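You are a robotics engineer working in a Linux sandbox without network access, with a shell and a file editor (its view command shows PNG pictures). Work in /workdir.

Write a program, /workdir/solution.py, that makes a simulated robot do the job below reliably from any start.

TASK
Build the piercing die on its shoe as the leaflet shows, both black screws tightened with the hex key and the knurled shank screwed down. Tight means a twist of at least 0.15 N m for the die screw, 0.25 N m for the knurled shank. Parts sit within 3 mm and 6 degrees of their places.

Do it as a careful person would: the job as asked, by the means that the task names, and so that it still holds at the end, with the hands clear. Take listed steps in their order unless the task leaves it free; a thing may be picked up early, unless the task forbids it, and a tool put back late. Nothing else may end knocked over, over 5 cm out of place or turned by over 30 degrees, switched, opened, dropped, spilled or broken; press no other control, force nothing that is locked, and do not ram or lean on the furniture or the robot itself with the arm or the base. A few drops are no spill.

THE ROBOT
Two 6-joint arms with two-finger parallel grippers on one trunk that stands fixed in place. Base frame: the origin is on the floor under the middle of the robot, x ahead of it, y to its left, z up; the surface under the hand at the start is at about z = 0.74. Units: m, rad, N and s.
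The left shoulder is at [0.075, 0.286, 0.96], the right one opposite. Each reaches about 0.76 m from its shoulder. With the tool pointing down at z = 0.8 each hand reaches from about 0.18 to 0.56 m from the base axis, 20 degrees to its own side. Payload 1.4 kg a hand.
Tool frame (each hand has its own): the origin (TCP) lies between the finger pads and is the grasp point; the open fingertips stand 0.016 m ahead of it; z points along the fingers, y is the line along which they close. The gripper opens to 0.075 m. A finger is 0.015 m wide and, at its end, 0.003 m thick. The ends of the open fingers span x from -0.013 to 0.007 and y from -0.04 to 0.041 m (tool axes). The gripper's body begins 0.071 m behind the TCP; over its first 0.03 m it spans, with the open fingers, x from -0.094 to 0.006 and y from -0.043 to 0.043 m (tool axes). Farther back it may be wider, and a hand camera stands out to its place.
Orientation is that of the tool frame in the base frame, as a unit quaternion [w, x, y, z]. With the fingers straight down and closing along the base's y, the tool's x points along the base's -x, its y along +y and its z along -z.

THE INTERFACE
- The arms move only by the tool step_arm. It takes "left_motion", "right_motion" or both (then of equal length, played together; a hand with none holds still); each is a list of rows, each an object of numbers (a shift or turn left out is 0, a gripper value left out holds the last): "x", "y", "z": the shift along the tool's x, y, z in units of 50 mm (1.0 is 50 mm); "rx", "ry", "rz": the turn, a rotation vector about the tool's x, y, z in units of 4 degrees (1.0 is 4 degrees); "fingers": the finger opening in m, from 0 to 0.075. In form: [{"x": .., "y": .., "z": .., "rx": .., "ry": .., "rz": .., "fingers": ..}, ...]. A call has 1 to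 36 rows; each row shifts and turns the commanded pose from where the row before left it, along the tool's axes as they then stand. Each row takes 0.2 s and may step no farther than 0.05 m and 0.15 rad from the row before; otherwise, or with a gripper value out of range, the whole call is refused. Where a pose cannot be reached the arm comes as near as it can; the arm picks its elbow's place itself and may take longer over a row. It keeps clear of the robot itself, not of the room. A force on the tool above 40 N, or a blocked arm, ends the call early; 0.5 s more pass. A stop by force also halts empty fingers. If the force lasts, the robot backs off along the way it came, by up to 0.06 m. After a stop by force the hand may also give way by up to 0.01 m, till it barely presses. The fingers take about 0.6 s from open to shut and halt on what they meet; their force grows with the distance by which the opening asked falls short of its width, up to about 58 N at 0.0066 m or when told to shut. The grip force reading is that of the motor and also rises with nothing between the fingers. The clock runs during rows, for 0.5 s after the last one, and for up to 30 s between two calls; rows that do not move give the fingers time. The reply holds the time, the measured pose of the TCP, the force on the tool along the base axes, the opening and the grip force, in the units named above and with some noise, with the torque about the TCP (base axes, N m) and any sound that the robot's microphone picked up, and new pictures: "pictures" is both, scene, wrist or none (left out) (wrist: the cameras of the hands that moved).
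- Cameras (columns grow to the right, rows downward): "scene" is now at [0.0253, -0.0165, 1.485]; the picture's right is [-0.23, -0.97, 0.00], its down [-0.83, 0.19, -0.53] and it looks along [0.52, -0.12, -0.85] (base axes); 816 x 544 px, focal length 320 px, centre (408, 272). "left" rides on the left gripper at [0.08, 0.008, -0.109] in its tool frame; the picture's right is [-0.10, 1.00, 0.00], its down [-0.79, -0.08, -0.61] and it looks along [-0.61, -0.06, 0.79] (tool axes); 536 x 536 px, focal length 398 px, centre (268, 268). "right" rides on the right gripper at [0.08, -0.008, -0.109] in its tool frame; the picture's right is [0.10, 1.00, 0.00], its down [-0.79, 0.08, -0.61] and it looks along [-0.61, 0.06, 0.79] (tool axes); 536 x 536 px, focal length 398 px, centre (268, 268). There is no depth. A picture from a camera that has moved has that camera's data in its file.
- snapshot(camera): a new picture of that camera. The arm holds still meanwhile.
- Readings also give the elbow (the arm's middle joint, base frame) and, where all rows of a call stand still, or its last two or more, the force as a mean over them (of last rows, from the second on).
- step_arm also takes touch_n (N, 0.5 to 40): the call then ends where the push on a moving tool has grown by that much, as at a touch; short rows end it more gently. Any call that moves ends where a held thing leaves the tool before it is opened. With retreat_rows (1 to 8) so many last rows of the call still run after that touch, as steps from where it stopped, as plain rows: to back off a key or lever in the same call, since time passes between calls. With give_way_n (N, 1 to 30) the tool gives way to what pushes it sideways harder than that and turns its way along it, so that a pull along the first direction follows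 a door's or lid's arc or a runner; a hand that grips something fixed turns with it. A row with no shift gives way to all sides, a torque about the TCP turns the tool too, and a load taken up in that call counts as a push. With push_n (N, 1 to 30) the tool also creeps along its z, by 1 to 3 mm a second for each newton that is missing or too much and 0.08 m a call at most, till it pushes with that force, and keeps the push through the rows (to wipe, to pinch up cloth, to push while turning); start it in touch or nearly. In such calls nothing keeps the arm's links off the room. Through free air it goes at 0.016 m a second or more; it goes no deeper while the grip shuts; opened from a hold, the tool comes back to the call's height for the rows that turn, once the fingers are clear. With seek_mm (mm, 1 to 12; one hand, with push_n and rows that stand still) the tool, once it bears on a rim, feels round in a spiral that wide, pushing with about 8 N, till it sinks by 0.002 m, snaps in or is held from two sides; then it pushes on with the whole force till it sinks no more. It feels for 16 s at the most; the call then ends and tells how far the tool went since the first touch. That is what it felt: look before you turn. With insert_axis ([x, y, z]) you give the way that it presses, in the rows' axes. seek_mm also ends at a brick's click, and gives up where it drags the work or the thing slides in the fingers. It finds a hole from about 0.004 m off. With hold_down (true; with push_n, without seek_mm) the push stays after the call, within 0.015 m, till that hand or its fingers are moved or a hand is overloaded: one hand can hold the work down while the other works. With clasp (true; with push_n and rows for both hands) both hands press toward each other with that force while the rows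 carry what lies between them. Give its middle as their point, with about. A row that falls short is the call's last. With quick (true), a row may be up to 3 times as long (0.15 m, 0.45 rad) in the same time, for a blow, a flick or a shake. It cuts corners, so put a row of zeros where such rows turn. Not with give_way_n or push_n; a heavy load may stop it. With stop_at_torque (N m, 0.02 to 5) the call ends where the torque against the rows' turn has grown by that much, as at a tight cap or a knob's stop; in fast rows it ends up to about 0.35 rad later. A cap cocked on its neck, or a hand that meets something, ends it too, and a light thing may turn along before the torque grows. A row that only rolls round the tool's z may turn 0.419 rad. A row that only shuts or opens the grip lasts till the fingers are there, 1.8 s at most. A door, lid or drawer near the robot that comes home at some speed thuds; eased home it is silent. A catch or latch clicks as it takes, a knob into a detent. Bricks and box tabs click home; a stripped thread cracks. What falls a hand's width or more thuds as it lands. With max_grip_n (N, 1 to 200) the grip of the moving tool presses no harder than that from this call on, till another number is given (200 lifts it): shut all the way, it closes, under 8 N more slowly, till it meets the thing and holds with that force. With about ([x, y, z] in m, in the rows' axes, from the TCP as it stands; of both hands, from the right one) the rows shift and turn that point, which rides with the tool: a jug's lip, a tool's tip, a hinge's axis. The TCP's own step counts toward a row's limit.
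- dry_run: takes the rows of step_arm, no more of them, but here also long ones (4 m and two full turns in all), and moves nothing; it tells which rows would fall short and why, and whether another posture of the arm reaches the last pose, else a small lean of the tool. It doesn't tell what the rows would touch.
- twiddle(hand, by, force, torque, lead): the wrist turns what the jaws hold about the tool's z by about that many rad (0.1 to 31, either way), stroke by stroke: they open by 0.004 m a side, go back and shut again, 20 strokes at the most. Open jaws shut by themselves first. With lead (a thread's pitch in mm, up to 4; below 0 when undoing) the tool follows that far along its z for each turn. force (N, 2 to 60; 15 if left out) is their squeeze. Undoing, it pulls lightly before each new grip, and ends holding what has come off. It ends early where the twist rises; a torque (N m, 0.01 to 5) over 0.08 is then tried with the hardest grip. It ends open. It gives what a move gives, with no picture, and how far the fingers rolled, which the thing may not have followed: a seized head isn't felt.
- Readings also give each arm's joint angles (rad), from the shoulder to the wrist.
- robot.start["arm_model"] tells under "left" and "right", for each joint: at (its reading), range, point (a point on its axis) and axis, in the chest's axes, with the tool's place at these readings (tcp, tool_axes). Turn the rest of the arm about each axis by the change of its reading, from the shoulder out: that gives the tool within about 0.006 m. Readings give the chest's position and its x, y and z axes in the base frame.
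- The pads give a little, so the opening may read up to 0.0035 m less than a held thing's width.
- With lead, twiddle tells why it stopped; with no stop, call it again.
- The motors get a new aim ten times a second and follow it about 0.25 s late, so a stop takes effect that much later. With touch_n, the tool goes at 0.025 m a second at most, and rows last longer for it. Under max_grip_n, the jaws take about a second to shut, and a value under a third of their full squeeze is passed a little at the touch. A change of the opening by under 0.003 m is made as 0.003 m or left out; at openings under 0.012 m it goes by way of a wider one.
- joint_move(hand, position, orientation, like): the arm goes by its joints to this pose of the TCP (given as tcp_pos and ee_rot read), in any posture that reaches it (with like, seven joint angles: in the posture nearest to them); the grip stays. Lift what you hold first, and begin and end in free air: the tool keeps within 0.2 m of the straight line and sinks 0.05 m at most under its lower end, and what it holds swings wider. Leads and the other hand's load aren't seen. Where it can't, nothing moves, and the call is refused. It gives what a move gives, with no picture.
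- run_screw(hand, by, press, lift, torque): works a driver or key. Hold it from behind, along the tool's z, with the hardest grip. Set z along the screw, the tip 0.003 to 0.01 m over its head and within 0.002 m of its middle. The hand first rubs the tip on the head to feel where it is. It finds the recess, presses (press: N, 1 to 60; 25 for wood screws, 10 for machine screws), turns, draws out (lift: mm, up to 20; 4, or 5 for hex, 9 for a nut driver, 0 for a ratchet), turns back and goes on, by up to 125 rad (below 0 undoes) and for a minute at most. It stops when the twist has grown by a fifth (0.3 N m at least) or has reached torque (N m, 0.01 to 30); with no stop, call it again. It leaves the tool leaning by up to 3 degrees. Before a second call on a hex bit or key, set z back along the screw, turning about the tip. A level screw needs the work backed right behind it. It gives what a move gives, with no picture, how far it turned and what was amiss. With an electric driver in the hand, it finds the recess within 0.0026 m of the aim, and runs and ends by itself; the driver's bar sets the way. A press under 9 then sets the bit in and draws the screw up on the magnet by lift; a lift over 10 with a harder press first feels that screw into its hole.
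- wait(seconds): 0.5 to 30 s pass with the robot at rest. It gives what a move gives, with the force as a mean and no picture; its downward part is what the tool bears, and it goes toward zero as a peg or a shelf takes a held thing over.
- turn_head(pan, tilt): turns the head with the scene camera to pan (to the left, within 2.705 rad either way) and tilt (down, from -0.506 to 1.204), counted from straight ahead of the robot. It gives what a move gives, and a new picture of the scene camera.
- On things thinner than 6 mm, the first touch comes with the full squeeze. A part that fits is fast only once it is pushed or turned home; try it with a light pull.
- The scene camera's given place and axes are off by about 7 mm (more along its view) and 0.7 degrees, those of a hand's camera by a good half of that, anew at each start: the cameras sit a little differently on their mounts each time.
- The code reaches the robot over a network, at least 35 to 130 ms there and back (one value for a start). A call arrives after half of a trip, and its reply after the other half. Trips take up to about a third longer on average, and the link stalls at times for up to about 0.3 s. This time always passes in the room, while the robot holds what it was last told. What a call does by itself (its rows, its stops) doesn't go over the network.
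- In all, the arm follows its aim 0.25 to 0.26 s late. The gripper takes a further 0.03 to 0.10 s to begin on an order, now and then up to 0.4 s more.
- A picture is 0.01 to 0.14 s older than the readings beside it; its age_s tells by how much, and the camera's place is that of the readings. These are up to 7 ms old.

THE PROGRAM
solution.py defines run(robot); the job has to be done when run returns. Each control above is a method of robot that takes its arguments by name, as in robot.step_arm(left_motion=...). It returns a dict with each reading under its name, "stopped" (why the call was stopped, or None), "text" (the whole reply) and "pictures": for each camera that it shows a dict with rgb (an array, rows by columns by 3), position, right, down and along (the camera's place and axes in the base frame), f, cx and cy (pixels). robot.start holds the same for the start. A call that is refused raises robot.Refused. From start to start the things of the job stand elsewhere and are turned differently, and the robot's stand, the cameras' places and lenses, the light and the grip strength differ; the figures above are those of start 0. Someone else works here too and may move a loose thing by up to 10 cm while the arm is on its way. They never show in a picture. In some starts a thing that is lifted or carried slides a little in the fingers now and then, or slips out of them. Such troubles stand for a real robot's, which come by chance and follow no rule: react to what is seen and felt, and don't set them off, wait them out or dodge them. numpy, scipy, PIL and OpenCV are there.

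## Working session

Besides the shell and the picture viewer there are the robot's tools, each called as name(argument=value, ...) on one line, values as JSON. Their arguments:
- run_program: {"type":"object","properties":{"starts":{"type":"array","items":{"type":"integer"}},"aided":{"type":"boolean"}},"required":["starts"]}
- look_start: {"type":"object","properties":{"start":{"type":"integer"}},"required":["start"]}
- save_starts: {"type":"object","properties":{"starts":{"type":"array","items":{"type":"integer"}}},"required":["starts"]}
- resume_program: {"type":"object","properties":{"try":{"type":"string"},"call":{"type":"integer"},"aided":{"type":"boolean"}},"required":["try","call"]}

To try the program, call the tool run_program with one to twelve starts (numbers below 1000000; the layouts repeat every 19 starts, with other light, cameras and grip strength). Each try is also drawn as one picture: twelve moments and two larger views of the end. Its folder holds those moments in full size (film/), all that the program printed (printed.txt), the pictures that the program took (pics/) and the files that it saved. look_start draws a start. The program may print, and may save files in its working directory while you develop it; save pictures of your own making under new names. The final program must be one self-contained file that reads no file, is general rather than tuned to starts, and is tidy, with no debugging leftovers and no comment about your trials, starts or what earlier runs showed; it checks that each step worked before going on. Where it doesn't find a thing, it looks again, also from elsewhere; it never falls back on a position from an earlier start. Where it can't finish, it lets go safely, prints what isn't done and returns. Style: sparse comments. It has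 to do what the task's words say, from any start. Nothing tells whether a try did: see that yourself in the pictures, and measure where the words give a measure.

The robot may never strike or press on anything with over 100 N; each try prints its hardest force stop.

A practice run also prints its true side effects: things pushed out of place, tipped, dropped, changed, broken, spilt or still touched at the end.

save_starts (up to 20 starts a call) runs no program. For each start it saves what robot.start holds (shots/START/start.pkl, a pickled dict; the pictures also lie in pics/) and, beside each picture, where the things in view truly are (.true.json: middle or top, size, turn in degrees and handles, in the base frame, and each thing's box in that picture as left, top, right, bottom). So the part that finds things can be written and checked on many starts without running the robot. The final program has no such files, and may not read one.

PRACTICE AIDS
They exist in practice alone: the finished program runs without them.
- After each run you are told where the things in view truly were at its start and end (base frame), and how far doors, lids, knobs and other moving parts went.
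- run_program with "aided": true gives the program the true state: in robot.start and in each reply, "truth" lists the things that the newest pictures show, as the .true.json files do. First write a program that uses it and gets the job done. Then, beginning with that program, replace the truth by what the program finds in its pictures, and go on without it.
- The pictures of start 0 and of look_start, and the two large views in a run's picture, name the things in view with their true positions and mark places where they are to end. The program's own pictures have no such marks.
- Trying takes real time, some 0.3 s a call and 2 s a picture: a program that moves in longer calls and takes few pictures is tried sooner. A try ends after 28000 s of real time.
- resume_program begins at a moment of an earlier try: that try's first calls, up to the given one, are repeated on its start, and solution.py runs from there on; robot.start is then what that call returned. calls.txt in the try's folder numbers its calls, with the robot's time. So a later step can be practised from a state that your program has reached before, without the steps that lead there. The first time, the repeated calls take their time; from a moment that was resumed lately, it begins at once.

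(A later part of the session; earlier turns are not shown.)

```bash
cd /workdir && cat src/m5_body.py src/m6_survey.py
```

```text
# ---------------------------------------------------------------- motion

def hand_cloud(side):
    """Spheres (x, y, z, radius) that cover one finger, and the rest of the hand."""
    finger = []
    for z in (16, 12, 8, 4, 0, -5, -10, -16, -23, -30, -38, -46, -55):
        low, thick = (np.interp(-z, -FINGER[:, 0], FINGER[:, i]) for i in (1, 2))
        for t in np.linspace(0, 1, 4 if z > -12 else 6):
            finger += [(7 + t * (low - 7), y, z, 0) for y in (0, thick * (1 - 0.4 * t))]
    hand = [(x, y, -70, 14) for x in np.linspace(-81, -6, 5) for y in np.linspace(-33, 33, 5)]
    hand += [(-44, 0, z, 33) for z in range(-105, -200, -22)] + [(-44, 0, -175, 44)]
    hand += [(x, 8 * side, -114, 9) for x in range(0, 80, 15)] + [(88, 8 * side, -114, 17)]
    finger, hand = np.array(finger), np.array(hand, float)
    for spheres in (finger, hand):
        spheres[:, 3] += 0.025 * norm(spheres[:, :3] - (0, 0, 10), axis=1)
    return finger, hand


def line(A, B, step=12.0):
    change = untwist(inverse(A) @ B)
    count = int(max(norm(change[:3]), 150 * norm(change[3:])) / step) + 1
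    return [A @ twist(change * i / count) for i in range(1, count + 1)]


class Body:
    """Moves the arms to true poses, clear of the known things, and takes pictures."""

    def __init__(self, robot):
        self.robot = robot
        self.arms = [Arm(name, robot.start) for name in ('left', 'right')]
        self.clouds = {arm: hand_cloud(arm.side) for arm in self.arms}
        self.things = [Thing('trunk', np.eye(4))]
        self.headroom = 150.0
        self.random = np.random.default_rng(0)
        self.holder, self.held, self.grip, self.clamp = None, None, np.eye(4), 0.0
        self.calls = 0  #dbg

    def others(self, *things):
        return [t for t in self.things if t not in things and t is not self.held]

    def surroundings(self, arm):
        """What an arm has to keep clear of: the things, and the other arm while that holds something."""
        if self.holder in (None, arm):
            return Obstacles(self.others())
        frames = self.holder.true_chain(self.holder.q, 0)
        return Obstacles(self.others() + [Thing('hand', frames[6]), Thing('forearm', frames[2]),
                                          Thing(self.held.kind, frames[6] @ self.grip)])

    def cloud(self, arm, opening):
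        finger, hand = self.clouds[arm]
        finger = finger + (0, opening / 2, 0, 0)
        return np.vstack([finger, finger * (1, -1, 1, 1), hand])

    def gap(self, cloud, T, obstacles, horizon=30.0):
        points = apply(T, cloud[:, :3])
        free = np.minimum(obstacles.distance(points, horizon + 50), points[:, 2] - self.headroom)
        return min((free - cloud[:, 3]).min(), horizon)

    def raised(self, arm, T, z):
        """The pose lifted to z, and drawn toward the shoulder or pushed out as far as the reach asks."""
        outward = unit((T[:3, 3] - arm.base) * (1, 1, 0))
        for radial in (0, -10, 10, -20, 20, -35, 35, -50, 50, -75, 75, -100, 100, -140):
            pose = shift(*outward * radial + UP * max(z - T[2, 3], 0)) @ T
            if arm.margin(pose) > 0:
                return pose
        return T

    def travel(self, arm, goal, fingers=None):
        for _ in range(3):
            if not self.follow(arm, *self.path(arm, goal, max(arm.width, fingers or 0)), fingers=fingers):
                return
            self.slide(arm, self.raised(arm, arm.pose, arm.pose[2, 3] + 15))
        raise Trouble(f'the {arm.name} arm is blocked')

    def path(self, arm, goal, opening):
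        """The lowest clear path to a pose, and the speeds along it."""
        cloud = self.cloud(arm, opening)
        if arm is self.holder:
            cloud = np.vstack([cloud, np.insert(apply(self.grip, self.held.shape.skin), 3, 0, 1)])
        obstacles = self.surroundings(arm)
        start = arm.pose
        ends = [(T[:3, 3], self.gap(cloud, T, obstacles)) for T in (start, goal)]
        best = None
        for z in (0, 60, 90, 120, 150, 180, 220, 260, 310):
            if 0 < z < min(start[2, 3], goal[2, 3]):
                continue
            a, b = self.raised(arm, start, z), self.raised(arm, goal, z)
            path = [arm.nearest(T) for T in line(start, a) + arm.arc(a, b) + line(b, goal)]
            gaps = [self.gap(cloud, T, obstacles, 45) for T in path]
            wanted = [min(18, *(gap - 1 + 0.3 * norm(T[:2, 3] - p[:2]) for p, gap in ends)) for T in path]
            score = np.subtract(gaps, wanted).min()
            if best is None or score > best[0]:
                best = (score, path, gaps)
            if score >= 0:
                break
        score, path, gaps = best
        if score < 0: note('  tight path', score, arm.name, start[:3, 3], goal[:3, 3], min(gaps))  #dbg
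        if score < -12 and min(gaps) < 0:
            raise Trouble('no clear path')
        return path, np.clip(np.array(gaps) * 1.1, 12, 45)

    def take(self, reply):
        for arm in self.arms:
            arm.read(reply)
        self.reply = reply
        self.calls += 1  #dbg
        if reply.get('truth'): self.truth = reply['truth']  #dbg
        return reply

    def send(self, arm, commands, fingers=None, **options):
        """Plays commanded poses, one a row. Returns whether it was stopped."""
        for first in range(0, len(commands), 36):
            rows = []
            for T in commands[first:first + 36]:
                step = untwist(inverse(arm.command) @ T) / np.r_[[50] * 3, [rad(4)] * 3]
                rows.append(dict(zip(('x', 'y', 'z', 'rx', 'ry', 'rz'), step.tolist())))
                arm.command = T
            if fingers is not None:
                arm.opening = float(np.clip(fingers, 0, 75))
                rows[0]['fingers'] = arm.opening / 1000
            reply = self.take(self.robot.step_arm(**{arm.name + '_motion': rows}, **options))
            stopped = bool(reply['stopped']) or any('out of reach' in key for key in reply)
            if stopped:
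                note('  STOP', arm.name, reply['stopped'], [k for k in reply if 'reach' in k], arm.force, arm.width)  #dbg
                arm.command = arm.reading
                self.take(self.robot.wait(seconds=0.5))
            if arm is self.holder and arm.width < self.clamp - 3:
                self.held.pose = arm.pose @ self.grip
                lost, self.holder, self.held = self.held, None, None
                raise Lost(lost, 'slipped out of the fingers')
            if stopped:
                return True
        return False

    def follow(self, arm, path, speed=45.0, **options):
        """Goes through true poses at speed mm a row."""
        corners = [arm.command] + [arm.chain(arm.joints_for(T))[6] for T in path]
        steps = [untwist(inverse(A) @ B) for A, B in zip(corners, corners[1:])]
        rows = np.cumsum(np.r_[0, np.array([max(norm(s[:3]), 330 * norm(s[3:]), 1e-6) for s in steps]) / speed])
        count = int(rows[-1]) + 1
        commands = []
        for at in np.interp(np.arange(1, count + 1) / count * rows[-1], rows, range(len(corners))):
            i = min(int(at), len(steps) - 1)
            commands.append(corners[i] @ twist(steps[i] * (at - i)))
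        return self.send(arm, commands, **options)

    def slide(self, arm, goal, speed=12.0, **options):
        return self.follow(arm, line(arm.pose, goal)[1:-1] + [goal], speed, **options)

    def stay(self, arm, rows=1, **options):
        return self.send(arm, [arm.command] * rows, **options)

    def look(self, arm):
        self.stay(arm, 2, pictures='wrist')
        gather(self, self.reply)  #dbg
        return View(self.reply['pictures'][arm.name], arm)

    def park(self, arm):
        self.travel(arm, arm.around(75 * arm.side, 270, 260))

    def use(self, arm):
        """Gets the other arm out of the way."""
        for other in self.arms:
            if other not in (arm, self.holder) and other.q[0] * other.side < rad(70):
                self.park(other)

    def visit(self, arm, goal):
        """Takes an empty hand to a pose if there is a clear path."""
        self.use(arm)
        try:
            self.travel(arm, goal, fingers=75)
        except Trouble:
            return False
        return True

    def aim(self, arm, point, distance, turn, tilt, lean=0.0, row=130):
        """Tool pose from which the camera sees the point above the fingertips; angles in degrees."""
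        heading = np.arctan2(*(point - arm.base)[1::-1])
        T = pointing(heading + rad(turn), rad(tilt)) @ rot_x(rad(lean))
        target = apply(T @ arm.eye, distance * unit(np.array([0, row - 268, 398.0])))
        return shift(*point - target) @ T


# ---------------------------------------------------------------- getting to know the bench

class Surveyor(Body):
    """Finds the things on the bench and keeps track of them."""

    def find_fixtures(self):
        for arm in self.arms:
            self.park(arm)
        for pan in (0, -0.35, 0.35, -0.7, 0.7):
            scene = View(self.take(self.robot.turn_head(pan=pan, tilt=1.0))['pictures']['scene'])
            found = [Overview(scene).find(kind) for kind in ('shoe', 'rack', 'key', 'leaflet')]
            if all(found):
                self.scene = scene
                self.shoe, self.rack, self.key, self.leaflet = found
                self.things += found
                return
        raise Trouble('the shoe, the rack, the key and the leaflet were not all found')

    def calibrate(self):
        fixtures = [self.shoe, self.rack]
        self.calibration = calibration = Calibration(self.arms, fixtures)
        obstacles = Obstacles(self.things)
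        self.views = []
        for arm in self.arms:
            cloud, choices = self.cloud(arm, 75), []
            for thing in fixtures * 2000:
                T = self.aim(arm, apply(thing.pose, UP * 25), *self.random.uniform((230, -100, -30, -30), (520, 100, 45, 30)))
                if T[0, 3] > 200 and arm.margin(T) > 0.1 and self.gap(cloud, T, obstacles, 60) > 25:
                    choices.append((T, thing, arm.joints_for(T), inverse(T @ arm.eye) @ thing.pose))
                    if len(choices) > 100:
                        break
            note(arm.name, 'choices', len(choices))  #dbg
            views, good = [], 0
            while choices and good < 9 and len(views) < 14:
                T, thing, _, _ = choices.pop(np.argmax([calibration.gain(arm, *c[1:], good) for c in choices]))
                if not self.visit(arm, T):
                    continue
                views.append(self.look(arm))
                LOG.append(('cal', arm.name, thing.kind, views[-1].rgb, arm.q, arm.slack, arm.width))  #dbg
                if calibration.add(views[-1], thing, self.others(thing)) is not None:
                    calibration.solve()
                    good += 1
            if len(views) > 3 and (tips := find_fingertips(views)) is not None:
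                calibration.tips.append((views[0], tips))
            self.views += views
            self.park(arm)
        calibration.solve(3)
        for arm in self.arms: e = arm.error; note(arm.name, np.degrees(e[:11]), e[11:14], np.degrees(e[14:16]), e[17:20], np.degrees(e[20:]))  #dbg
        note('resid', np.median(abs(np.array(calibration.residuals)), 0), [np.r_[t.pose[:2, 3], yaw_of(t.pose) * 57.3] for t in fixtures])  #dbg

    def map_bench(self):
        """Sets the scene picture right by the calibrated shoe and rack, and finds the rest of the fixed things."""
        overview = Overview(self.scene)
        seen, true = [], []
        for thing in (self.shoe, self.rack):
            pose = overview.find(thing.kind).pose
            pose = Fit([self.scene], thing, pose, sliding(thing, pose, 4, 0.04), (), (3, 2, 2)).pose
            corners = thing.shape.solids[0].section(thing.shape.solids[0].half[2])
            seen.append(self.scene.project(apply(pose, corners)))
            true.append(apply(thing.pose, corners))
        seen, true, first = np.vstack(seen), np.vstack(true), self.scene.pose
        spread = np.r_[[15] * 3, [0.03] * 3]

        def misses(x):
            self.scene.pose = first @ twist(x * spread)
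            return np.r_[(self.scene.project(true) - seen).ravel() / 1.5, x]

        misses(least_squares(misses, np.zeros(6)).x)
        overview = Overview(self.scene)
        self.bench = overview.bench().astype(float)
        for thing in (self.key, self.leaflet):
            thing.pose = (overview.find(thing.kind) or thing).pose
        self.key.pose = flat(*self.key.pose[:2, 3], yaw_of(self.shoe.pose), 6)
        self.stand = Thing('stand', shift(z=-6) @ self.key.pose)
        self.things.append(self.stand)

    def on_bench(self, points, inset):
        outline = self.bench.astype(np.float32)
        return np.array([cv2.pointPolygonTest(outline, (float(p[0]), float(p[1])), True) > inset for p in points])

    def sweep(self, points, times=1.5, arms=None):
        """Takes pictures till each point has been seen some times, from near and from different sides."""
        obstacles = Obstacles(self.others())
        choices, worth, rays = [], [], []
        for arm in arms or self.arms:
            cloud = self.cloud(arm, 75)
            for point in points[self.random.integers(len(points), size=min(500, 150 + 5 * len(points)))]:
                T = self.aim(arm, point, *self.random.uniform((200, -80, -25, -15), (440, 80, 35, 15)))
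                if arm.margin(T) > 0.05 and self.gap(cloud, T, obstacles) > 15:
                    camera = T @ arm.eye
                    local = apply(inverse(camera), points)
                    u, v = (local[:, :2] / np.maximum(local[:, 2:], 1) * 398).T
                    clear = (abs(u) < 235) & (v > -235) & ((v < -75) | (abs(u) < 70) & (v < 100))
                    clear &= ~obstacles.hidden(points, camera[:3, 3])
                    choices.append((arm, T))
                    rays.append(unit(camera[:3, 3] - points))
                    worth.append(clear * np.clip(4 * rays[-1][:, 2] - 1.6, 0, 1)
                                 * np.interp(norm(local, axis=1), (200, 380, 520), (1, 0.8, 0)))
        worth, rays = np.array(worth), np.array(rays)
        need, chosen = np.full(len(points), float(times)), []
        while choices and len(chosen) < 36:
            gains = (worth * np.minimum(need, 1)).sum(1)
            best = gains.argmax()
            if gains[best] < 0.1 + len(points) / 160:
                break
            chosen.append(choices[best])
            need = np.maximum(need - worth[best], 0)
            worth = worth * np.where(((rays * rays[best]).sum(2) > 0.94) & (worth[best] > 0.3), 0.15, 1)
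            worth[best] = 0
        views = []
        for arm, T in sorted(chosen, key=lambda c: (c[0].side, c[0].solve(c[1])[0])):
            if self.visit(arm, T):
                views.append(self.look(arm))
                LOG.append(('pic', arm.name, 'sweep', views[-1].rgb, arm.q, arm.slack, arm.width))  #dbg
        note('sweep', len(points), len(views), (need > 0.5).sum(), (need >= times).sum())  #dbg
        return views

    def locate_key(self):
        around = apply(self.stand.pose, [(x, y, z) for x, z in ((-35, 126), (35, 126), (-40, 20), (40, 20)) for y in (-20, 20)])
        views = self.sweep(around, 2.5)
        others = self.others(self.key, self.stand)
        evidence = [Evidence(view, self.bench, others) for view in views]
        for thing, span in ((self.key, 32), (self.stand, 16)):
            guess = Guess(thing.kind, thing.pose, evidence, others).search(span, rad(8))
            pose = guess.thing.pose
            fit = Fit(views, thing, pose, sliding(thing, pose, 3, 0.05, 1), others)
            note(thing.kind, guess.quality, guess.cover, fit.share, pose[:3, 3] - thing.pose[:3, 3], fit.pose[:3, 3], yaw_of(fit.pose) * 57.3)  #dbg
            self.stand.pose = flat(*fit.pose[:2, 3], yaw_of(self.shoe.pose))
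            thing.pose = fit.pose
            others.append(thing)
        for view in views: shot(self, view, 'key', self.key, self.stand, half=200)  #dbg
        return views

    def fixed(self):
        return [t for t in self.things if t.firm or t.kind == 'key']

    def evidence(self, views):
        return [Evidence(view, self.bench, self.fixed()) for view in views]

    def take_stock(self):
        views = self.locate_key() + self.sweep(self.bench_points())
        for view in self.views:
            view.update()
        box = np.r_[self.bench.min(0), self.bench.max(0)]
        self.things += recognise(PARTS, self.evidence(self.views + views), self.things, box)
        self.headroom = 0.0

    def bench_points(self):
        """Places on the bench within reach and in front of the leaflet."""
        grid = np.mgrid[150:1000:30, -1100:1100:30, 15:16].reshape(3, -1).T.astype(float)
        reach = np.min([norm(grid[:, :2] - arm.base[:2], axis=1) for arm in self.arms], 0)
        return grid[self.on_bench(grid, 15) & (reach < 700) & (Obstacles(self.things).distance(grid) > 3)]
```

```bash
cd /workdir && cat src/m7_plan.py src/m8_hands.py
```

```text
# ---------------------------------------------------------------- choosing grasps

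# Which solids of a part the fingers may take, and how far under their tops.
GRIPPED = {'pin': {0: (7, 10, 14)}, 'button': {1: (3, 5)}, 'screw': {1: (2.5, 4.5)}, 'pillar': {0: (18, 35)},
           'spring': {0: (10, 18)}, 'bush': {1: (3, 5)}, 'punch': {1: (3, 5)}, 'shank': {2: (10, 18), 1: (5,)},
           'block': {0: (6, 8)}, 'plate': {0: (8, 10)}, 'key': {1: (9, 12)}}
PINCHES = ((3, 13), (1.5, 11), (0, 8), (-3, 3))


def on_pads(points):
    x, z = points[:, 0], points[:, 2]
    return (x < 6) & (z < 15) & (z > -12) & (x > np.interp(-z, -FINGER[:, 0], FINGER[:, 1]) + 1)


class Hold:
    """A way to hold a part: the tool's pose in the part's frame, and the width between the fingers."""

    def __init__(self, pose, width, cost):
        self.pose, self.width, self.cost = pose, width, cost


@cache
def holds(kind):
    shape, found = SHAPES[kind], []
    itself = Obstacles([Thing(kind, np.eye(4))])
    finger, hand = hand_cloud(0)
    for index, depths in GRIPPED[kind].items():
        solid = shape.solids[index]
        middle, half = solid.pose[2, 3], solid.half
        ways = [(0, 2 * half[1], 0)] + [(np.pi / 2, 2 * half[0], 2)] * (kind == 'block')
        span = np.arange(0.25 - half[2], half[2], 0.5)
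        face = np.array(list(product([0] if solid.round else (-6, -3, 0, 3, 6), [0], middle + span)))
        for (turn, width, extra), tilt, depth, (x, z) in product(ways, range(-64, 81, 8), depths, PINCHES):
            T = rot_z(turn) @ shift(z=middle + half[2] - depth) @ pointing(0, rad(tilt)) @ shift(-x, 0, -z)
            contact = on_pads(apply(inverse(T), apply(rot_z(turn), face))).mean() * 2 * half[2]
            cloud = np.vstack([finger + (0, width / 2 + 3, 0, 0), hand])
            if contact > 4 and (itself.distance(apply(T, cloud[:, :3]), 70) - cloud[:, 3]).min() > 1:
                found.append(Hold(T, width, extra + (tilt / 35) ** 2 + 14 / min(contact, 20) + (z > 12) / 2))
    return sorted(found, key=lambda hold: hold.cost)


def variants(kind, pose):
    """The poses in which a part looks the same."""
    shape = SHAPES[kind]
    if not shape.round:
        return [pose, pose @ rot_z(np.pi)]
    if pose[2, 2] < -0.9 and kind in REVERSIBLE:
        pose = pose @ shift(z=shape.height) @ rot_x(np.pi)
    if abs(pose[2, 2]) > 0.9:
        return [pose @ rot_z(rad(a)) for a in range(0, 360, 15)]
    ends = [pose] + [pose @ shift(z=shape.height) @ rot_x(np.pi)] * (kind in REVERSIBLE)
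    return [T @ rot_z(np.arctan2(T[2, 1], T[2, 0]) + a) for T in ends for a in (0, np.pi)]


class Stance:
    """Where a hand stands at a part, how far it rises from there and how wide it opens."""

    def __init__(self, arm, hold, part, rise, drop, opening, cost):
        self.arm, self.hold, self.part = arm, hold, part
        self.rise, self.drop, self.opening, self.cost = rise, drop, opening, cost
        self.tool = part @ hold.pose


class Site:
    """The ways in which the hands can come straight down on a part at a pose.

    A part that goes into or onto hosts comes from above their mouth, and may be let go a little early.
    """

    def __init__(self, body, thing, pose, hosts=(), mouth=None, drops=(0,)):
        self.body, self.pose, self.hosts, self.mouth, self.drops, self.known = body, pose, hosts, mouth, drops, {}
        self.variants = np.array(variants(thing.kind, pose))
        self.top = apply(pose, thing.shape.vertices)[:, 2].max()
        others = body.others(thing)
        self.firm = Obstacles([t for t in others if t.firm])
        self.loose = Obstacles([t for t in others if not t.firm])

    def stance(self, arm, hold):
        if (arm, hold) not in self.known:
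            self.known[arm, hold] = self.search(arm, hold)
        return self.known[arm, hold]

    def search(self, arm, hold):
        tools, best = self.variants @ hold.pose, None
        rise = max(self.top + 26 - tools[:, 2, 3].min(), 20 if self.mouth is None else self.mouth + 12 - self.pose[2, 3])
        margins = np.minimum(*arm.margin(np.array([tools, shift(z=rise) @ tools]))) * (tools[:, 2, 2] < 0)
        for i in np.argsort(-margins)[:(margins > 0.03).sum()]:
            for drop, room in product(self.drops, (7, 3.5)):
                cost = 0.12 / min(margins[i], 0.6) + 2 / room + drop / 6
                if best and best.cost < cost + 0.1:
                    continue
                opening = min(hold.width + 2 * room, 75)
                cost += self.crowding(self.body.cloud(arm, opening), shift(z=drop) @ tools[i], rise - drop)
                if cost < (best.cost if best else 50):
                    best = Stance(arm, hold, self.variants[i], rise, drop, opening, cost)
        return best

    def crowding(self, cloud, T, rise):
        points, radii = apply(T, cloud[:, :3]), cloud[:, 3]
        if (points[:, 2] - 1.5 * radii).min() < 0:
            return np.inf
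        firm, loose = 6, 12
        for z in np.linspace(0, rise, 2 + int(rise / 22)):
            firm = min(firm, (self.firm.distance(points + z * UP, 60) - radii).min())
            if firm < 0.5:
                return np.inf
            loose = min(loose, (self.loose.distance(points + z * UP, 65) - radii).min())
            if loose < 0.8:
                return np.inf
        return 1.8 / firm + 12 / loose - 1.3


def transfer(arms, kind, source, target, bound=40.0):
    """The cheapest pair of stances that carries a part from one site to another, with its cost."""
    best = None
    for hold in holds(kind):
        if hold.cost + 1.1 > bound:
            break
        for arm in arms:
            if (a := source.stance(arm, hold)) and hold.cost + a.cost + 0.55 < bound and (b := target.stance(arm, hold)):
                if hold.cost + a.cost + b.cost < bound:
                    bound = hold.cost + a.cost + b.cost
                    best = (bound, a, b)
    return best


class Planner(Surveyor):
    """Finds a way to bring a part to a site, with a stop between where one grasp cannot do it."""

    def free_places(self, thing, count):
        """Clear places on the bench, spread out, the handiest first."""
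        grid = np.mgrid[180:700:15, -800:800:15, 10:11].reshape(3, -1).T.astype(float)
        size = max(thing.shape.radius, thing.shape.height / 2)
        grid = grid[self.on_bench(grid, 35 + size)]
        room = Obstacles(self.others(thing)).distance(grid, 200) - size
        reach = np.array([norm(grid[:, :2] - arm.base[:2], axis=1) for arm in self.arms])
        cost = 900 / np.clip(room, 1, 70) + np.maximum(reach - 400, 0).sum(0) / 12 + np.maximum(300 - reach, 0).sum(0) / 4
        cost[room < 14] = np.inf
        places = []
        while len(places) < count and np.isfinite(cost.min()):
            places.append(grid[cost.argmin(), :2])
            cost[norm(grid[:, :2] - places[-1], axis=1) < 70] = np.inf
        return places

    def stops(self, thing):
        """Sites where a part can be set down on its way, each with a price for the risk."""
        kind, shape = thing.kind, thing.shape
        upright = thing.pose[2, 2] > 0.9
        if not upright and kind in ('shank', 'pillar', 'screw'):
            taken = Obstacles([t for t in self.others(thing) if not t.firm])
            foot = shape.solids[0]
            for x, y, z, radius in self.rack.shape.holes:
                pose = self.rack.pose @ shift(x, y, max(6, z - 2 * foot.half[2]))
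                if foot.half[0] + 0.2 < radius < shape.radius + 1 and taken.distance(apply(pose, shape.skin)).min() > 8:
                    yield Site(self, thing, pose, [self.rack], z, (0, 4, 8)), 3 / (radius - foot.half[0])
        for x, y in self.free_places(thing, 8):
            for tilt in RESTS[kind]:
                if tilt == 0 or not upright and tilt < 180:
                    for yaw in [0] if shape.round and tilt == 0 else range(0, 360 if shape.round else 180, 30):
                        yield Site(self, thing, flat(x, y, rad(yaw)) @ resting(kind, tilt)), 1.5 * (tilt > 0)

    def route(self, thing, target):
        """The cost of the best way, its first two stances, and the site that they lead to."""
        source = Site(self, thing, thing.pose)
        direct = transfer(self.arms, thing.kind, source, target)
        best = (*direct, target) if direct else (80.0, None, None, None)
        for site, risk in self.stops(thing) if best[0] > 10 else ():
            spent = 3 + risk
            if first := transfer(self.arms, thing.kind, source, site, min(best[0] - spent - 2.5, 40)):
                second = transfer(self.arms, thing.kind, site, target, min(best[0] - spent - first[0], 40))
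                if (total := spent + first[0] + (second[0] if second else 45)) < best[0]:
                    best = (total, *first[1:], site)
        return best


# ---------------------------------------------------------------- handling parts

# Where a part is tried when it lands on the rim of its hole.
PECKS = [(0, 0)] + [(r * np.cos(a), r * np.sin(a)) for r, count in ((3, 6), (6, 10))
                    for a in np.arange(count) * 2 * np.pi / count + r]


class Handler(Planner):
    """Picks parts up and sets them down."""

    def descend(self, arm, goal, point, heights):
        """Steps down through heights above a pose, steering a point of the tool back over its place.

        Returns the pose that has to be asked for to get there.
        """
        trim = np.zeros(3)
        for z in heights:
            self.slide(arm, shift(*trim + z * UP) @ goal, 10)
            miss = apply(goal, point) + z * UP - apply(arm.pose, point)
            trim += 0.7 * np.clip(miss, -4, 4) * (1, 1, 0)
        note('   miss', miss)  #dbg
        return shift(*trim) @ goal

    def press_down(self, arm, goal, point, step=6.0):
        """Lowers the tool to a pose, or till it bears on something. Returns how far a point of it is short."""
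        level = apply(goal, point)[2]
        while True:
            height = max(apply(arm.pose, point)[2] - level - step, -1)
            stopped = self.follow(arm, [shift(z=height) @ goal], 3)
            short = apply(arm.pose, point)[2] - level
            if stopped or height == -1 or short > height + 0.7 * step:
                note('   down', short, height, apply(arm.pose, point)[:2] - apply(goal, point)[:2], 'F', arm.force)  #dbg
                return short

    def spot(self, thing, view):
        """Finds a part anew near where it was."""
        others = self.others(thing)
        guess = Guess(thing.kind, thing.pose, self.evidence([view]), others).search(8, rad(16)).or_reversed()
        pose = guess.thing.pose
        fit = Fit([view], thing, pose, sliding(thing, pose, 1.5, 0.05, 0.5), others, (4, 3, 2, 2))
        note('  spot', thing.kind, 'q', guess.quality, guess.cover, 'share', fit.share, fit.count, guess.thing.middle - thing.middle, fit.moved if fit.share else '')  #dbg
        shot(self, view, 'spot', Thing(thing.kind, fit.pose if fit.share > 0.4 else pose))  #dbg
        if guess.quality < 0.25 and fit.share < 0.6:
            raise Lost(thing, 'is not where it was')
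        thing.pose = fit.pose if fit.share > 0.4 else pose

    def pick(self, thing, stance):
        arm, hold = stance.arm, stance.hold
        variant = inverse(thing.pose) @ stance.part
        self.use(arm)
        self.travel(arm, shift(z=stance.rise) @ stance.tool, min(stance.opening + 20, 75))
        self.spot(thing, self.look(arm))
        thing.pose = thing.pose @ variant
        goal = thing.pose @ hold.pose
        if norm(goal[:3, :3] - stance.tool[:3, :3]) > 0.7:
            raise Trouble(f'the {thing.kind} lies otherwise than it seemed')
        self.slide(arm, shift(z=stance.rise) @ goal, fingers=stance.opening)
        self.descend(arm, goal, (0, 0, 10), (min(stance.rise, 20), 10, 4, 0))
        self.stay(arm, 1, fingers=0)
        note('  grip', arm.width, hold.width, untwist(inverse(goal) @ arm.pose) * [1, 1, 1, 57, 57, 57])  #dbg
        if not -3.6 < arm.width - hold.width < 1:
            self.let_go(arm, stance)
            raise Lost(thing, 'did not come between the fingers')
        slip = untwist(inverse(arm.pose) @ goal) * (1, 0, 1, 0, 1, 0)
        self.holder, self.held, self.grip, self.clamp = arm, thing, twist(slip) @ inverse(hold.pose), arm.width
        self.slide(arm, shift(z=max(stance.rise, 35)) @ goal, 8)

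    def check_grip(self, view):
        """Sets right how the part sits in the fingers."""
        thing = self.held
        pinch = adjoint(inverse(self.grip) @ shift(z=8))
        fit = Fit([view], thing, view.tool @ self.grip, pinch @ np.diag([1.2, 0.5, 1.2, 0.01, 0.025, 0.01]), (), (5, 3, 2, 2))
        note('  in hand', fit.share, fit.count, fit.moved * [1.2, .5, 1.2, .57, 1.43, .57] if fit.share else '', view.width)  #dbg
        if fit.share > 0.4:
            self.grip = inverse(view.tool) @ fit.pose
        thing.pose = view.tool @ self.grip

    def let_go(self, arm, stance):
        if self.held:
            self.send(arm, [shift(z=1) @ arm.reading])
            self.held.pose = arm.pose @ self.grip
        self.holder = self.held = None
        self.stay(arm, 1, fingers=stance.opening)
        self.slide(arm, shift(z=stance.rise) @ arm.pose)

    def correction(self, view, hosts, point):
        """How a view has the world shifted near a point, judged by things that stay put."""
        group = Group(hosts, point)
        fit = Fit([view], group, group.pose, np.diag([2.5, 2.5, 1.2, 0.005, 0.005, 0.005]), self.things, (7, 4, 2, 2))
        note('  host', [h.kind for h in hosts], fit.share, fit.count, untwist(inverse(group.pose) @ fit.pose) * [1, 1, 1, 57, 57, 57])  #dbg
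        return fit.pose @ inverse(group.pose) if fit.share > 0.45 and fit.count > 25 else np.eye(4)

    def bring(self, stance, site):
        """Carries the held part over a site. Returns where the part has to go as this arm has it."""
        arm = stance.arm
        self.travel(arm, shift(z=stance.rise) @ stance.part @ inverse(self.grip))
        view = self.look(arm)
        self.check_grip(view)
        change = self.correction(view, site.hosts, np.r_[site.pose[:2, 3], site.mouth]) if site.hosts else np.eye(4)
        shot(self, view, 'host', self.held, *[Thing(h.kind, change @ h.pose) for h in site.hosts])  #dbg
        return change @ stance.part

    def set_down(self, stance, site):
        arm, part = stance.arm, self.bring(stance, site)
        foot, depth = self.grip[:3, 3], site.mouth - site.pose[2, 3] if site.hosts else 0
        for x, y in PECKS:
            heights = depth + np.array((9, 5, 2.5) if (x, y) == (0, 0) else (5, 2.5))
            goal = self.descend(arm, shift(x, y) @ part @ inverse(self.grip), foot, heights)
            short = stance.drop + self.press_down(arm, shift(z=stance.drop) @ goal, foot)
            if not site.hosts or short < max(depth - 6, stance.drop + 2.5):
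                return self.let_go(arm, stance)
            note('  PECK', x, y, short)  #dbg
            self.slide(arm, shift(z=depth + 8) @ goal)
        raise Trouble(f'the {self.held.kind} does not go in')
```

```bash
cd /workdir && cat dev/x_common.py dev/x_b.py dev/x_c.py dev/data.py dev/p1.py dev/k1.py dev/sh.py dev/build.py dev/sub.py dev/t2.py; ls start0 start0/pics
```

```text
import sys,types
_m=types.ModuleType('lib');_m.__dict__.update(globals());sys.modules['lib']=_m
for _c in list(globals().values()):
    if isinstance(_c,type) and _c.__module__=='<run_path>': _c.__module__='lib'
KIND={'guide pillar':'pillar','dowel pin':'pin','die button':'button','die spring':'spring','punch':'punch','die screw':'screw','guide bush':'bush','punch plate':'plate','die block':'block','knurled shank':'shank','red hex key':'key','leaflet':'leaflet'}
def finish(b,extra=None):
    st={k:v for k,v in b.robot.start.items() if k!='pictures'}
    st['pictures']={k:{a:c for a,c in v.items() if a!='rgb'} for k,v in b.robot.start['pictures'].items()}
    pickle.dump(dict(start=st,log=LOG,err=[a.error for a in b.arms],things=[(t.kind,t.pose) for t in b.things],sight=[(s[0].name,s[1],s[2],s[3].kind,s[4],s[5]) for s in b.calibration.sightings],tips=[(v.arm.name,p) for v,p in b.calibration.tips],scene=(b.scene.rgb,b.scene.f,b.scene.pose),truth=getattr(b,'alltruth',None),extra=extra,bench=getattr(b,'bench',None)),open('log.pkl','wb'))
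def gather(b,r):
    if not hasattr(b,'alltruth'): b.alltruth={}
    for t in r.get('truth') or []: b.alltruth[(t['name'],tuple(np.round(t['centre'],2)))]=t
def snap(b,arm,tag=''):
    r=b.robot.snapshot(camera=arm.name);gather(b,r);v=View(r['pictures'][arm.name],arm)
    LOG.append(('pic',arm.name,tag,v.rgb,arm.q,arm.slack,arm.width));return v
def shot(b,v,tag,*things,half=110):
    import copy
    b.shots=getattr(b,'shots',0)+1
    if not os.path.exists('shots'): os.mkdir('shots')
    im=np.clip((v.rgb[:,:,::-1]/255.)**.8*255,0,255).astype(np.uint8);s=360/half/2
    c=np.clip(v.project(things[0].middle).astype(int),half,536-half)
    im=cv2.resize(im[c[1]-half:c[1]+half,c[0]-half:c[0]+half],(360,360),interpolation=cv2.INTER_CUBIC)
    for t,col in zip(things,[(0,255,0),(0,255,255),(255,0,255),(255,255,0)]):
        P=edge_points(v,t,t.pose,[o for o in b.things if o is not t and o.kind!=t.kind or norm(o.middle-t.middle)>20])[0]
        for p in v.project(apply(t.pose,P)): cv2.circle(im,tuple(np.round(((p-c+half+.5)*s-.5)*8).astype(int).tolist()),6,col,-1,cv2.LINE_AA,3)
    cv2.putText(im,f'{b.calls} {tag} {things[0].kind}',(3,14),0,.5,(255,255,255),1,cv2.LINE_AA)
    cv2.imwrite(f'shots/{b.calls:04d}_{b.shots:03d}_{tag}.png',im)
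    pickle.dump(dict(view=v,tag=tag,things=things,all=b.things,held=b.held,grip=b.grip,bench=b.bench),open(f'shots/{b.calls:04d}_{b.shots:03d}_{tag}.pkl','wb'))
def save(b,tag=''):
    st={k:v for k,v in b.__dict__.items() if k not in('robot','reply','views','truth')}
    pickle.dump(st,open(f'state{b.calls}.pkl','wb'));note('== state',b.calls,tag)
def restore(cls,robot,f):
    b=cls.__new__(cls);b.__dict__.update(pickle.load(open('/workdir/runs/'+f,'rb')));b.robot=robot;b.views=[];b.__dict__.setdefault('holder',None);return b
def bye(b):
    for a in b.arms: b.park(a)
    b.robot.turn_head(pan=2.6,tilt=-0.4)


def tr(b,*names):
    return [(t['name'][:9],np.array(t['centre'])*1e3-BENCH,t['yaw'],t['tilt']) for t in getattr(b,'truth',[]) if any(n in t['name'] for n in names)]
def watch(b,arm,point,dist=170,tilt=(10,45)):
    obstacles=Obstacles(b.others());cloud=b.cloud(arm,75);best=None
    for _ in range(400):
        x=b.random.uniform((dist,-60,tilt[0],-10),(dist+120,60,tilt[1],10));T=b.aim(arm,point,*x)
        if arm.margin(T)>.05 and b.gap(cloud,T,obstacles)>15 and not Obstacles(b.others(b.key)).hidden(point[None],(T@arm.eye)[:3,3])[0]:
            c=x[0]+abs(x[1])
            if best is None or c<best[0]: best=(c,T)
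    return best[1]


def run(robot):
    b=Handler(robot);b.find_fixtures();gather(b,b.reply);b.calibrate();b.map_bench()
    b.take_stock();save(b)
    bye(b);finish(b)


SEQ=[('pin',PINS,5,25,(0,3,6),'shoe'),('block',[(0,0)],25,40,(0,3),'shoe pin'),('button',PUNCHES,25,41,(0,3,6),'block'),('screw',SCREWS,25,41,(0,3,6),'block'),('pillar',PILLARS,6,25,(0,),'shoe block'),('spring',PILLARS,25,116,(0,8,16),'pillar'),('plate',[(0,0)],75,116,(0,),'pillar'),('bush',PILLARS,75,116,(0,3,6),'pillar'),('punch',PUNCHES,53,93,(0,4,8),'plate')]
def put(b,kind,p,z,mouth,drops,hosts):
    T=b.shoe.pose@shift(*p,z);hosts=[t for t in b.things if t.firm and t.kind in hosts.split()]
    if kind in('spring','bush'): hosts=[min(hosts,key=lambda h:norm(h.pose[:2,3]-T[:2,3]))]
    t=[t for t in b.things if t.kind==kind and not t.firm][0]
    for k in range(4):
        dst=Site(b,t,T,hosts,mouth,drops)
        c,s,d,site=b.route(t,dst)
        note(t.kind,'plan',s.arm.name,c,'tilt',round(np.degrees(np.arctan2(s.hold.pose[0,2],-s.hold.pose[2,2]))),s.hold.pose[:3,3],'drop',d.drop,'direct' if site is dst else site.pose[:3,3])
        try: b.pick(t,s)
        except Lost: raise
        except Trouble as e: note('TROUBLE',e);continue
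        b.set_down(d,site)
        t.pose=site.pose
        if site is dst: break
    t.firm=True
    shot(b,b.look(s.arm),'after',t,*hosts);save(b,t.kind)

def run(robot):
    b=restore(Handler,robot,'019_start1/state108.pkl')
    for kind,places,*rest in SEQ:
        for p in places: put(b,kind,p,*rest)
    robot.turn_head(pan=0,tilt=1)
from lib import *
import glob
from mont import mont
def load(f):
    d=pickle.load(open(f,'rb'))
    arms={n:Arm(n,d['start']) for n in('left','right')};V=[]
    for n,p,q,sl,w in d['views']:
        a=arms.get(n)
        if a: a.q,a.slack,a.width=q,sl,w
        V.append(View(p,a))
    T={}
    for L in d['truth']:
        for t in L or []: T[(t['name'],tuple(np.round(t['centre'],2)))]=t
    return arms,V,list(T.values())
def ortho(v,x0,x1,y0,y1,z,s):
    x,y=np.meshgrid(np.arange(x1,x0,-s),np.arange(y1,y0,-s),indexing='ij')
    return sample(v.rgb,v.project(np.dstack([x,y,0*x+z])))[:,:,::-1].copy()
class Run:
    def __init__(s,f):
        if not f.endswith('pkl'): f=sorted(glob.glob(f'/workdir/runs/{f}/log.pkl'))[-1]
        s.d=d=pickle.load(open(f,'rb'));s.arms={n:Arm(n,d['start']) for n in('left','right')}
        for a,e in zip(s.arms.values(),d['err']): a.error=e
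        s.things=[Thing(*t) for t in d['things']];s.truth=list((d['truth'] or {}).values())
        s.pics=[l for l in d['log'] if l[0] in('pic','cal')]
    def view(s,l):
        if isinstance(l,int): l=s.pics[l]
        a=s.arms[l[1]];a.q,a.slack,a.width=l[4:7];p=dict(s.d['start']['pictures'][l[1]],rgb=l[3]);v=View(p,a);v.tag=l[2];return v
    def thing(s,k): return [t for t in s.things if t.kind==k][0]
def overlay(v,things,centre=None,half=60,s=4,others=(),gamma=.8):
    im=np.clip((v.rgb[:,:,::-1]/255.)**gamma*255,0,255).astype(np.uint8)
    c=np.array([268,268]) if centre is None else np.clip(v.project(centre).astype(int),half,536-half)
    if centre is None: half=268
    im=cv2.resize(im[c[1]-half:c[1]+half,c[0]-half:c[0]+half],None,fx=s,fy=s,interpolation=cv2.INTER_CUBIC)
    for t in things:
        P=edge_points(v,t,t.pose,others)[0]
        for p in v.project(apply(t.pose,P)): cv2.circle(im,tuple(np.round(((p-c+half+.5)*s-.5)*8).astype(int).tolist()),7,(0,255,0),-1,cv2.LINE_AA,3)
    return im
def state(f):
    b=Handler.__new__(Handler);b.__dict__.update(pickle.load(open('/workdir/runs/'+f,'rb')));b.__dict__.setdefault('holder',None);return b
def tilt_of(h): return round(np.degrees(np.arctan2(h.pose[0,2],-h.pose[2,2])))
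def layout_dir(n): return '019_start1' if n==1 else f'024_start{n}' if n in(0,3,4,6,7,8,9) else f'025_start{n}'
def layout(n): return state(layout_dir(n)+'/'+sorted(glob.glob(f'/workdir/runs/{layout_dir(n)}/state*.pkl'))[0].split('/')[-1])
exec('KIND='+open('/workdir/dev/x_common.py').read().split('KIND=')[1].split('def finish')[0])
from data import *
SEQ=[('pin',PINS,5,25,(0,3,6)),('block',[(0,0)],25,40,(0,3)),('button',PUNCHES,25,41,(0,3,6)),('screw',SCREWS,25,41,(0,3,6)),('pillar',PILLARS,6,25,(0,)),('spring',PILLARS,25,116,(0,8,16)),('plate',[(0,0)],75,116,(0,)),('bush',PILLARS,75,116,(0,3,6)),('punch',PUNCHES,53,93,(0,4,8)),('shank',[(0,0)],91,93,(0,))]
def dry(b,verbose=True):
  out=[]
  for kind,places,z,mouth,drops in SEQ:
    for p in places:
        T=b.shoe.pose@shift(*p,z)
        for k in range(4):
            t0=time.time();L=[t for t in b.things if t.kind==kind and not t.firm]
            if not L: break
            t=L[0];dst=Site(b,t,T,[b.shoe],mouth,drops)
            c,s,d,site=b.route(t,dst)
            if not s: out.append(f'{kind} NO WAY {t.middle}');b.things.remove(t);b.things.append(Thing(kind,T));b.things[-1].firm=True;break
            o=f'{kind} {s.arm.name[0]} c{c:.1f} a{tilt_of(s.hold)} ({s.hold.cost:.1f},{s.cost:.1f},{d.cost:.1f}) drop{d.drop} {time.time()-t0:.0f}s'
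            if site is not dst: o+=f' from {t.middle.round()} VIA {site.pose[:3,3].round()} {site.pose[2,2]:.1f}'
            if verbose or c>9: out.append(o)
            t.pose=site.pose
            if site is dst: t.firm=True;break
  return out
if __name__=='__main__':
    b=state('019_start1/state108.pkl');print('\n'.join(dry(b)))
from data import *
for n in range(19):
    b=layout(n);r=Run(layout_dir(n))
    F=[t for t in b.things if t.kind in PARTS]
    TT=[(KIND[t['name']],np.array(t['centre'])*1e3-BENCH,t['tilt']) for t in r.truth]
    TT=TT or [(f.kind,f.middle,np.degrees(np.arccos(f.pose[2,2]))) for f in F]
    A=[(f.middle,min((t[1] for t in TT if t[0]==f.kind),key=lambda p:norm(p-f.middle),default=f.middle+999)) for f in F]
    A=np.array([a for a in A if norm(a[0]-a[1])<50]);M,_=cv2.estimateAffinePartial2D(A[:,0,:2].copy(),A[:,1,:2].copy(),method=cv2.LMEDS)
    o=[]
    for f in F:
        p=M@np.r_[f.middle[:2],1];c=min((t for t in TT if t[0]==f.kind),key=lambda t:norm(t[1][:2]-p),default=None)
        e=norm(c[1][:2]-p) if c else 999;tl=np.degrees(np.arccos(f.pose[2,2]))
        if e>3.5 or abs(c[2]-tl)>6: o.append(f'{f.kind} e{e:.0f} t{tl:.0f}/{c and c[2]} {p.round()}')
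    R=[round(norm(b.shoe.pose[:2,3]-a.base[:2])) for a in b.arms]
    k=b.key.pose[:2,3]-b.arms[1].base[:2]
    print(n,len(F),'shoe',b.shoe.pose[:2,3].round(),R,'key',b.key.pose[:2,3].round(),round(norm(k)),round(np.degrees(np.arctan2(k[1],k[0]))),o)
import sys,glob,cv2
from mont import mont
d=sorted(glob.glob(f'/workdir/runs/{sys.argv[1]}'))[-1];pat=sys.argv[2] if len(sys.argv)>2 else '';lo,hi=(int(a) for a in sys.argv[3:5]) if len(sys.argv)>4 else (0,1e9)
F=[f for f in sorted(glob.glob(d+'/shots/*.png')) if any(p in f.split('/')[-1] for p in pat.split(',')) and lo<=int(f.split('/')[-1][:4])<=hi][:16]
mont([cv2.imread(f) for f in F],4 if len(F)>6 or len(F)==4 else min(3,len(F)),'/workdir/v/a.png');print(len(F))
import sys,glob,re,os
os.chdir('/workdir')
final='final' in sys.argv
main=[a for a in sys.argv[1:] if a!='final']
files=sorted(f for f in glob.glob('src/m*.py') if not (main and 'main' in f))+main
s=''.join(open(f).read() for f in files)
if final:
    s=''.join(l for l in s.splitlines(True) if '#dbg' not in l)
    s=re.sub(r'\n{4,}','\n\n\n',s)
open('solution.py','w').write(s)
open('dev/lib.py','w').write(''.join(open(f).read() for f in sorted(glob.glob('src/m*.py'))))
compile(s,'solution.py','exec')
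import os
os.chdir('/workdir')
def sub(f,a,b):
    import glob
    f=glob.glob(f'src/{f}*.py')[0] if '/' not in f else f
    s=open(f).read();assert a in s,(f,a);open(f,'w').write(s.replace(a,b))
def between(f,a,b,new):
    import glob
    f=glob.glob(f'src/{f}*.py')[0] if '/' not in f else f
    s=open(f).read();i=s.index(a);j=s.index(b,i) if b else len(s);open(f,'w').write(s[:i]+new+s[j:])
from data import *
import lib,sys
exec('KIND='+open('x_common.py').read().split('KIND=')[1].split('def finish')[0])
import json
SP=camera_frame(json.load(open(sorted(glob.glob('../runs/012_start2/pics/*_scene.json'))[1])))
def detect(n,verbose=False):
    r=Run(n);t0=time.time();Q=[]
    lib.note=lambda*a:Q.append(a)
    if n.startswith('012'):
        b=Surveyor.__new__(Surveyor);b.scene=View(dict(r.d['start']['pictures']['scene'],rgb=r.d['scene'][0]));b.things=r.things;r.things.remove(r.thing('stand'))
        b.scene.pose=SP
        b.shoe,b.rack,b.key,b.leaflet=[r.thing(k) for k in('shoe','rack','key','leaflet')];b.map_bench();r.d['bench']=b.bench
        if verbose: print(b.key.pose[:3,3],b.bench)
        Q.clear()
    V=[r.view(l) for l in r.pics];bench=r.d['bench']
    E=[Evidence(v,bench,r.things) for v in V];t1=time.time()
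    F=recognise(PARTS,E,r.things,np.r_[bench.min(0),bench.max(0)])
    TT=[(KIND[t['name']],np.array(t['centre'])*1e3-BENCH,t['tilt']) for t in r.truth]
    A=[(f.middle,min((t[1] for t in TT if t[0]==f.kind),key=lambda p:norm(p-f.middle),default=f.middle+999)) for f in F]
    A=np.array([a for a in A if norm(a[0]-a[1])<40]);M,_=cv2.estimateAffinePartial2D(A[:,0,:2].copy(),A[:,1,:2].copy(),method=cv2.LMEDS)
    o=[]
    for f,q in zip(F,Q):
        p=M@np.r_[f.middle[:2],1];c=min((t for t in TT if t[0]==f.kind),key=lambda t:norm(t[1][:2]-p),default=None)
        e=norm(c[1][:2]-p) if c else 999
        o.append(f"{f.kind}{q[3]}:q{q[4]:.2f}"+(f",e{e:.0f}" if e<30 else f",??({p[0]:.0f},{p[1]:.0f})")+(f",TILT{c[2]}" if e<30 and abs(c[2]-q[3])>6 else ''))
    miss={k:c-sum(f.kind==k for f in F) for k,c in PARTS.items()}
    print(n,f'{t1-t0:.0f}+{time.time()-t1:.0f}s','MISSING',{k:c for k,c in miss.items() if c},' '.join(o),flush=True)
    pickle.dump([(f.kind,f.pose) for f in F],open(f'../runs/{n}/found.pkl','wb'))
    return r,V,F
if __name__=='__main__':
    from multiprocessing import Pool
    def job(n): detect(n)
    with Pool(2) as p: p.map(job,sys.argv[1:])
start0:
pics

start0/pics:
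000_left.json
000_left.png
000_right.json
000_right.png
000_scene.json
000_scene.png
```

View /workdir/start0/pics/000_scene.png

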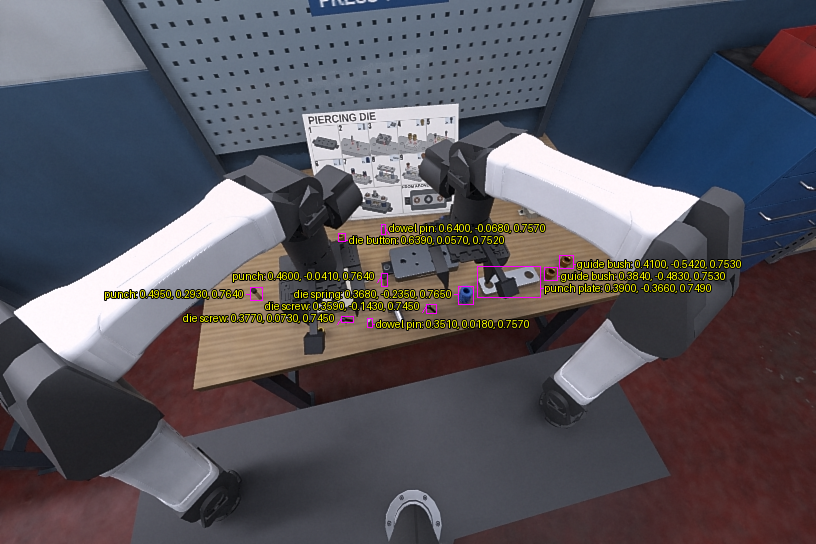

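```bash
cd /workdir && cat runs/034_start1/notes.txt | tail -90; ls runs/034_start1
```

```text
pin plan left 3.72 tilt 32 [-4.56  0.   38.12] drop 3 direct
  spot pin q 0.96 1.0 share 0.61 71 [-3.  0.  0.] [ 1.17  0.15 -0.32  0.1 ]
   miss [-0.59  0.16 -1.84]
  grip 8.4 10.0 [-0.19  0.59  0.38  0.2  -0.08  0.22]
  in hand 0.79 39 [-0.82 -0.27  0.68  0.02 -0.53 -0.02] 8.4
  host ['shoe'] 0.78 165 [ 0.47  1.29 -0.99  0.17  0.26  0.  ]
   miss [ 0.24 -0.65 -1.42]
   down 1.11 -1 [0.46 1.16] F [ 0.1 -0.5  0.8]
== state 131 pin
pin plan left 3.49 tilt 24 [-3.1   0.   38.66] drop 3 direct
  spot pin q 1.94 1.0 share 0.69 68 [-2.5  1.   0. ] [ 0.89 -0.35 -0.47  0.15]
   miss [-0.06  0.3  -1.34]
  grip 8.4 10.0 [-0.96 -0.14 -1.33 -0.02 -0.28  0.32]
  in hand 0.62 39 [-0.67 -0.32  0.45  0.01 -0.66 -0.01] 8.4
  host ['shoe'] 0.74 190 [ 0.52  1.27 -0.8   0.23  0.29  0.18]
   miss [-0.81  0.56 -0.83]
   down -0.09 -1 [0.09 0.21] F [ 2.3 -1.5  1.5]
== state 154 pin
block plan right 2.83 tilt 0 [ 1.5  0.  19. ] drop 0 direct
  spot block q 2.09 1.0 share 0.86 244 [2. 0. 0.] [-0.57  0.09  1.21 -0.31]
   miss [ 0.3  -0.26 -1.35]
  grip 55.8 56.0 [-0.1   0.31 -1.17 -0.1   0.23 -0.1 ]
  in hand 0.88 203 [-0.57  0.39  0.17 -0.02 -0.12  0.13] 55.8
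  host ['shoe', 'pin', 'pin'] 0.84 99 [ 1.2  -0.83  1.12  0.06 -0.02 -0.08]
   miss [-0.12  0.63  0.02]
   down 0.34 -1 [-0.82  2.48] F [-0.4  0.9  0.4]
== state 177 block
button plan left 4.89 tilt 32 [-4.56  0.   30.12] drop 6 direct
  spot button q 2.1 1.0 share 0.48 126 [-2.5  0.5  0. ] [-0.41  0.54 -0.71  0.31]
   miss [-0.54  0.47 -2.52]
  grip 16.4 19.0 [-1.74 -0.36 -1.26  0.09 -0.18  0.34]
  in hand 0.52 82 [-0.85 -0.1   0.84 -0.04 -1.21  0.01] 16.4
  host ['block'] 0.64 229 [-0.08  1.92 -0.2   0.04 -0.3   0.19]
   miss [ 1.21 -0.39 -2.62]
   down 1.17 -1 [-2.76  2.48] F [ 0.1 -0.1  1.8]
== state 200 button
button plan right 3.62 tilt 0 [ 1.5  0.  31. ] drop 6 direct
  spot button q 2.13 1.0 share 0.57 119 [1. 0. 0.] [-0.11 -0.13  0.32 -0.15]
   miss [-0.14 -0.25 -2.64]
  grip 17.6 19.0 [ 0.39  0.19 -2.06  0.12  0.29 -0.12]
  in hand 0.58 85 [0.76 0.5  0.29 0.03 0.81 0.02] 17.6
  host ['block'] 0.9 185 [ 1.18  0.14  0.28  0.17 -0.15 -0.04]
   miss [-0.81 -0.4  -2.94]
   down 1.79 -1 [0.26 0.02] F [-0.3  0.1  1.4]
== state 224 button
screw plan right 14.73 tilt -56 [ 9.96  0.   31.41] drop 0 [292.16 112.4    3.86]
  spot screw q 1.91 1.0 share 0.56 70 [ 2.5 -1.5  0. ] [-0.29  0.11 -0.01 -0.41]
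   miss [-0.25 -0.26 -3.08]
  grip 12.0 13.0 [-0.83 -0.19 -2.27 -0.03  0.07 -0.01]
  in hand 0.74 34 [-0.22  0.2  -0.78 -0.1   1.46 -0.08] 12.0
   miss [ 0.33  0.76 -2.4 ]
   down 1.59 -1 [ 0.21 -1.62] F [ 0.  -0.7  2. ]
screw plan left 4.94 tilt 48 [-7.17  0.   34.98] drop 0 direct
  spot screw q 1.55 1.0 share 0.73 55 [ 0.  -1.5  0. ] [-0.29  0.03 -0.21  0.3 ]
   miss [-0.34 -0.39 -3.62]
  grip 11.6 13.0 [ 2.71  0.66 -2.54 -0.03  0.67  0.19]
  in hand 0.53 43 [ 0.86 -0.5   1.27  0.22 -0.55 -0.16] 11.6
  host ['block'] 0.69 181 [-0.31  2.1   0.21 -0.18 -0.08  0.05]
   miss [ 0.67 -0.6   0.61]
   down 2.22 -1 [0.6  0.21] F [0.2 0.4 1.7]
== state 266 screw
screw plan right 6.36 tilt -40 [10.65  0.   32.53] drop 3 direct
  spot screw q 1.88 1.0 share 0.87 71 [1.47 1.03 0.  ] [-0.19 -0.3  -0.14  0.71]
TROUBLE the screw lies otherwise than it seemed
calls.txt
film
film.png
notes.txt
pics
printed.txt
shots
solution.py
state131.pkl
state154.pkl
state177.pkl
state200.pkl
state224.pkl
state266.pkl
```

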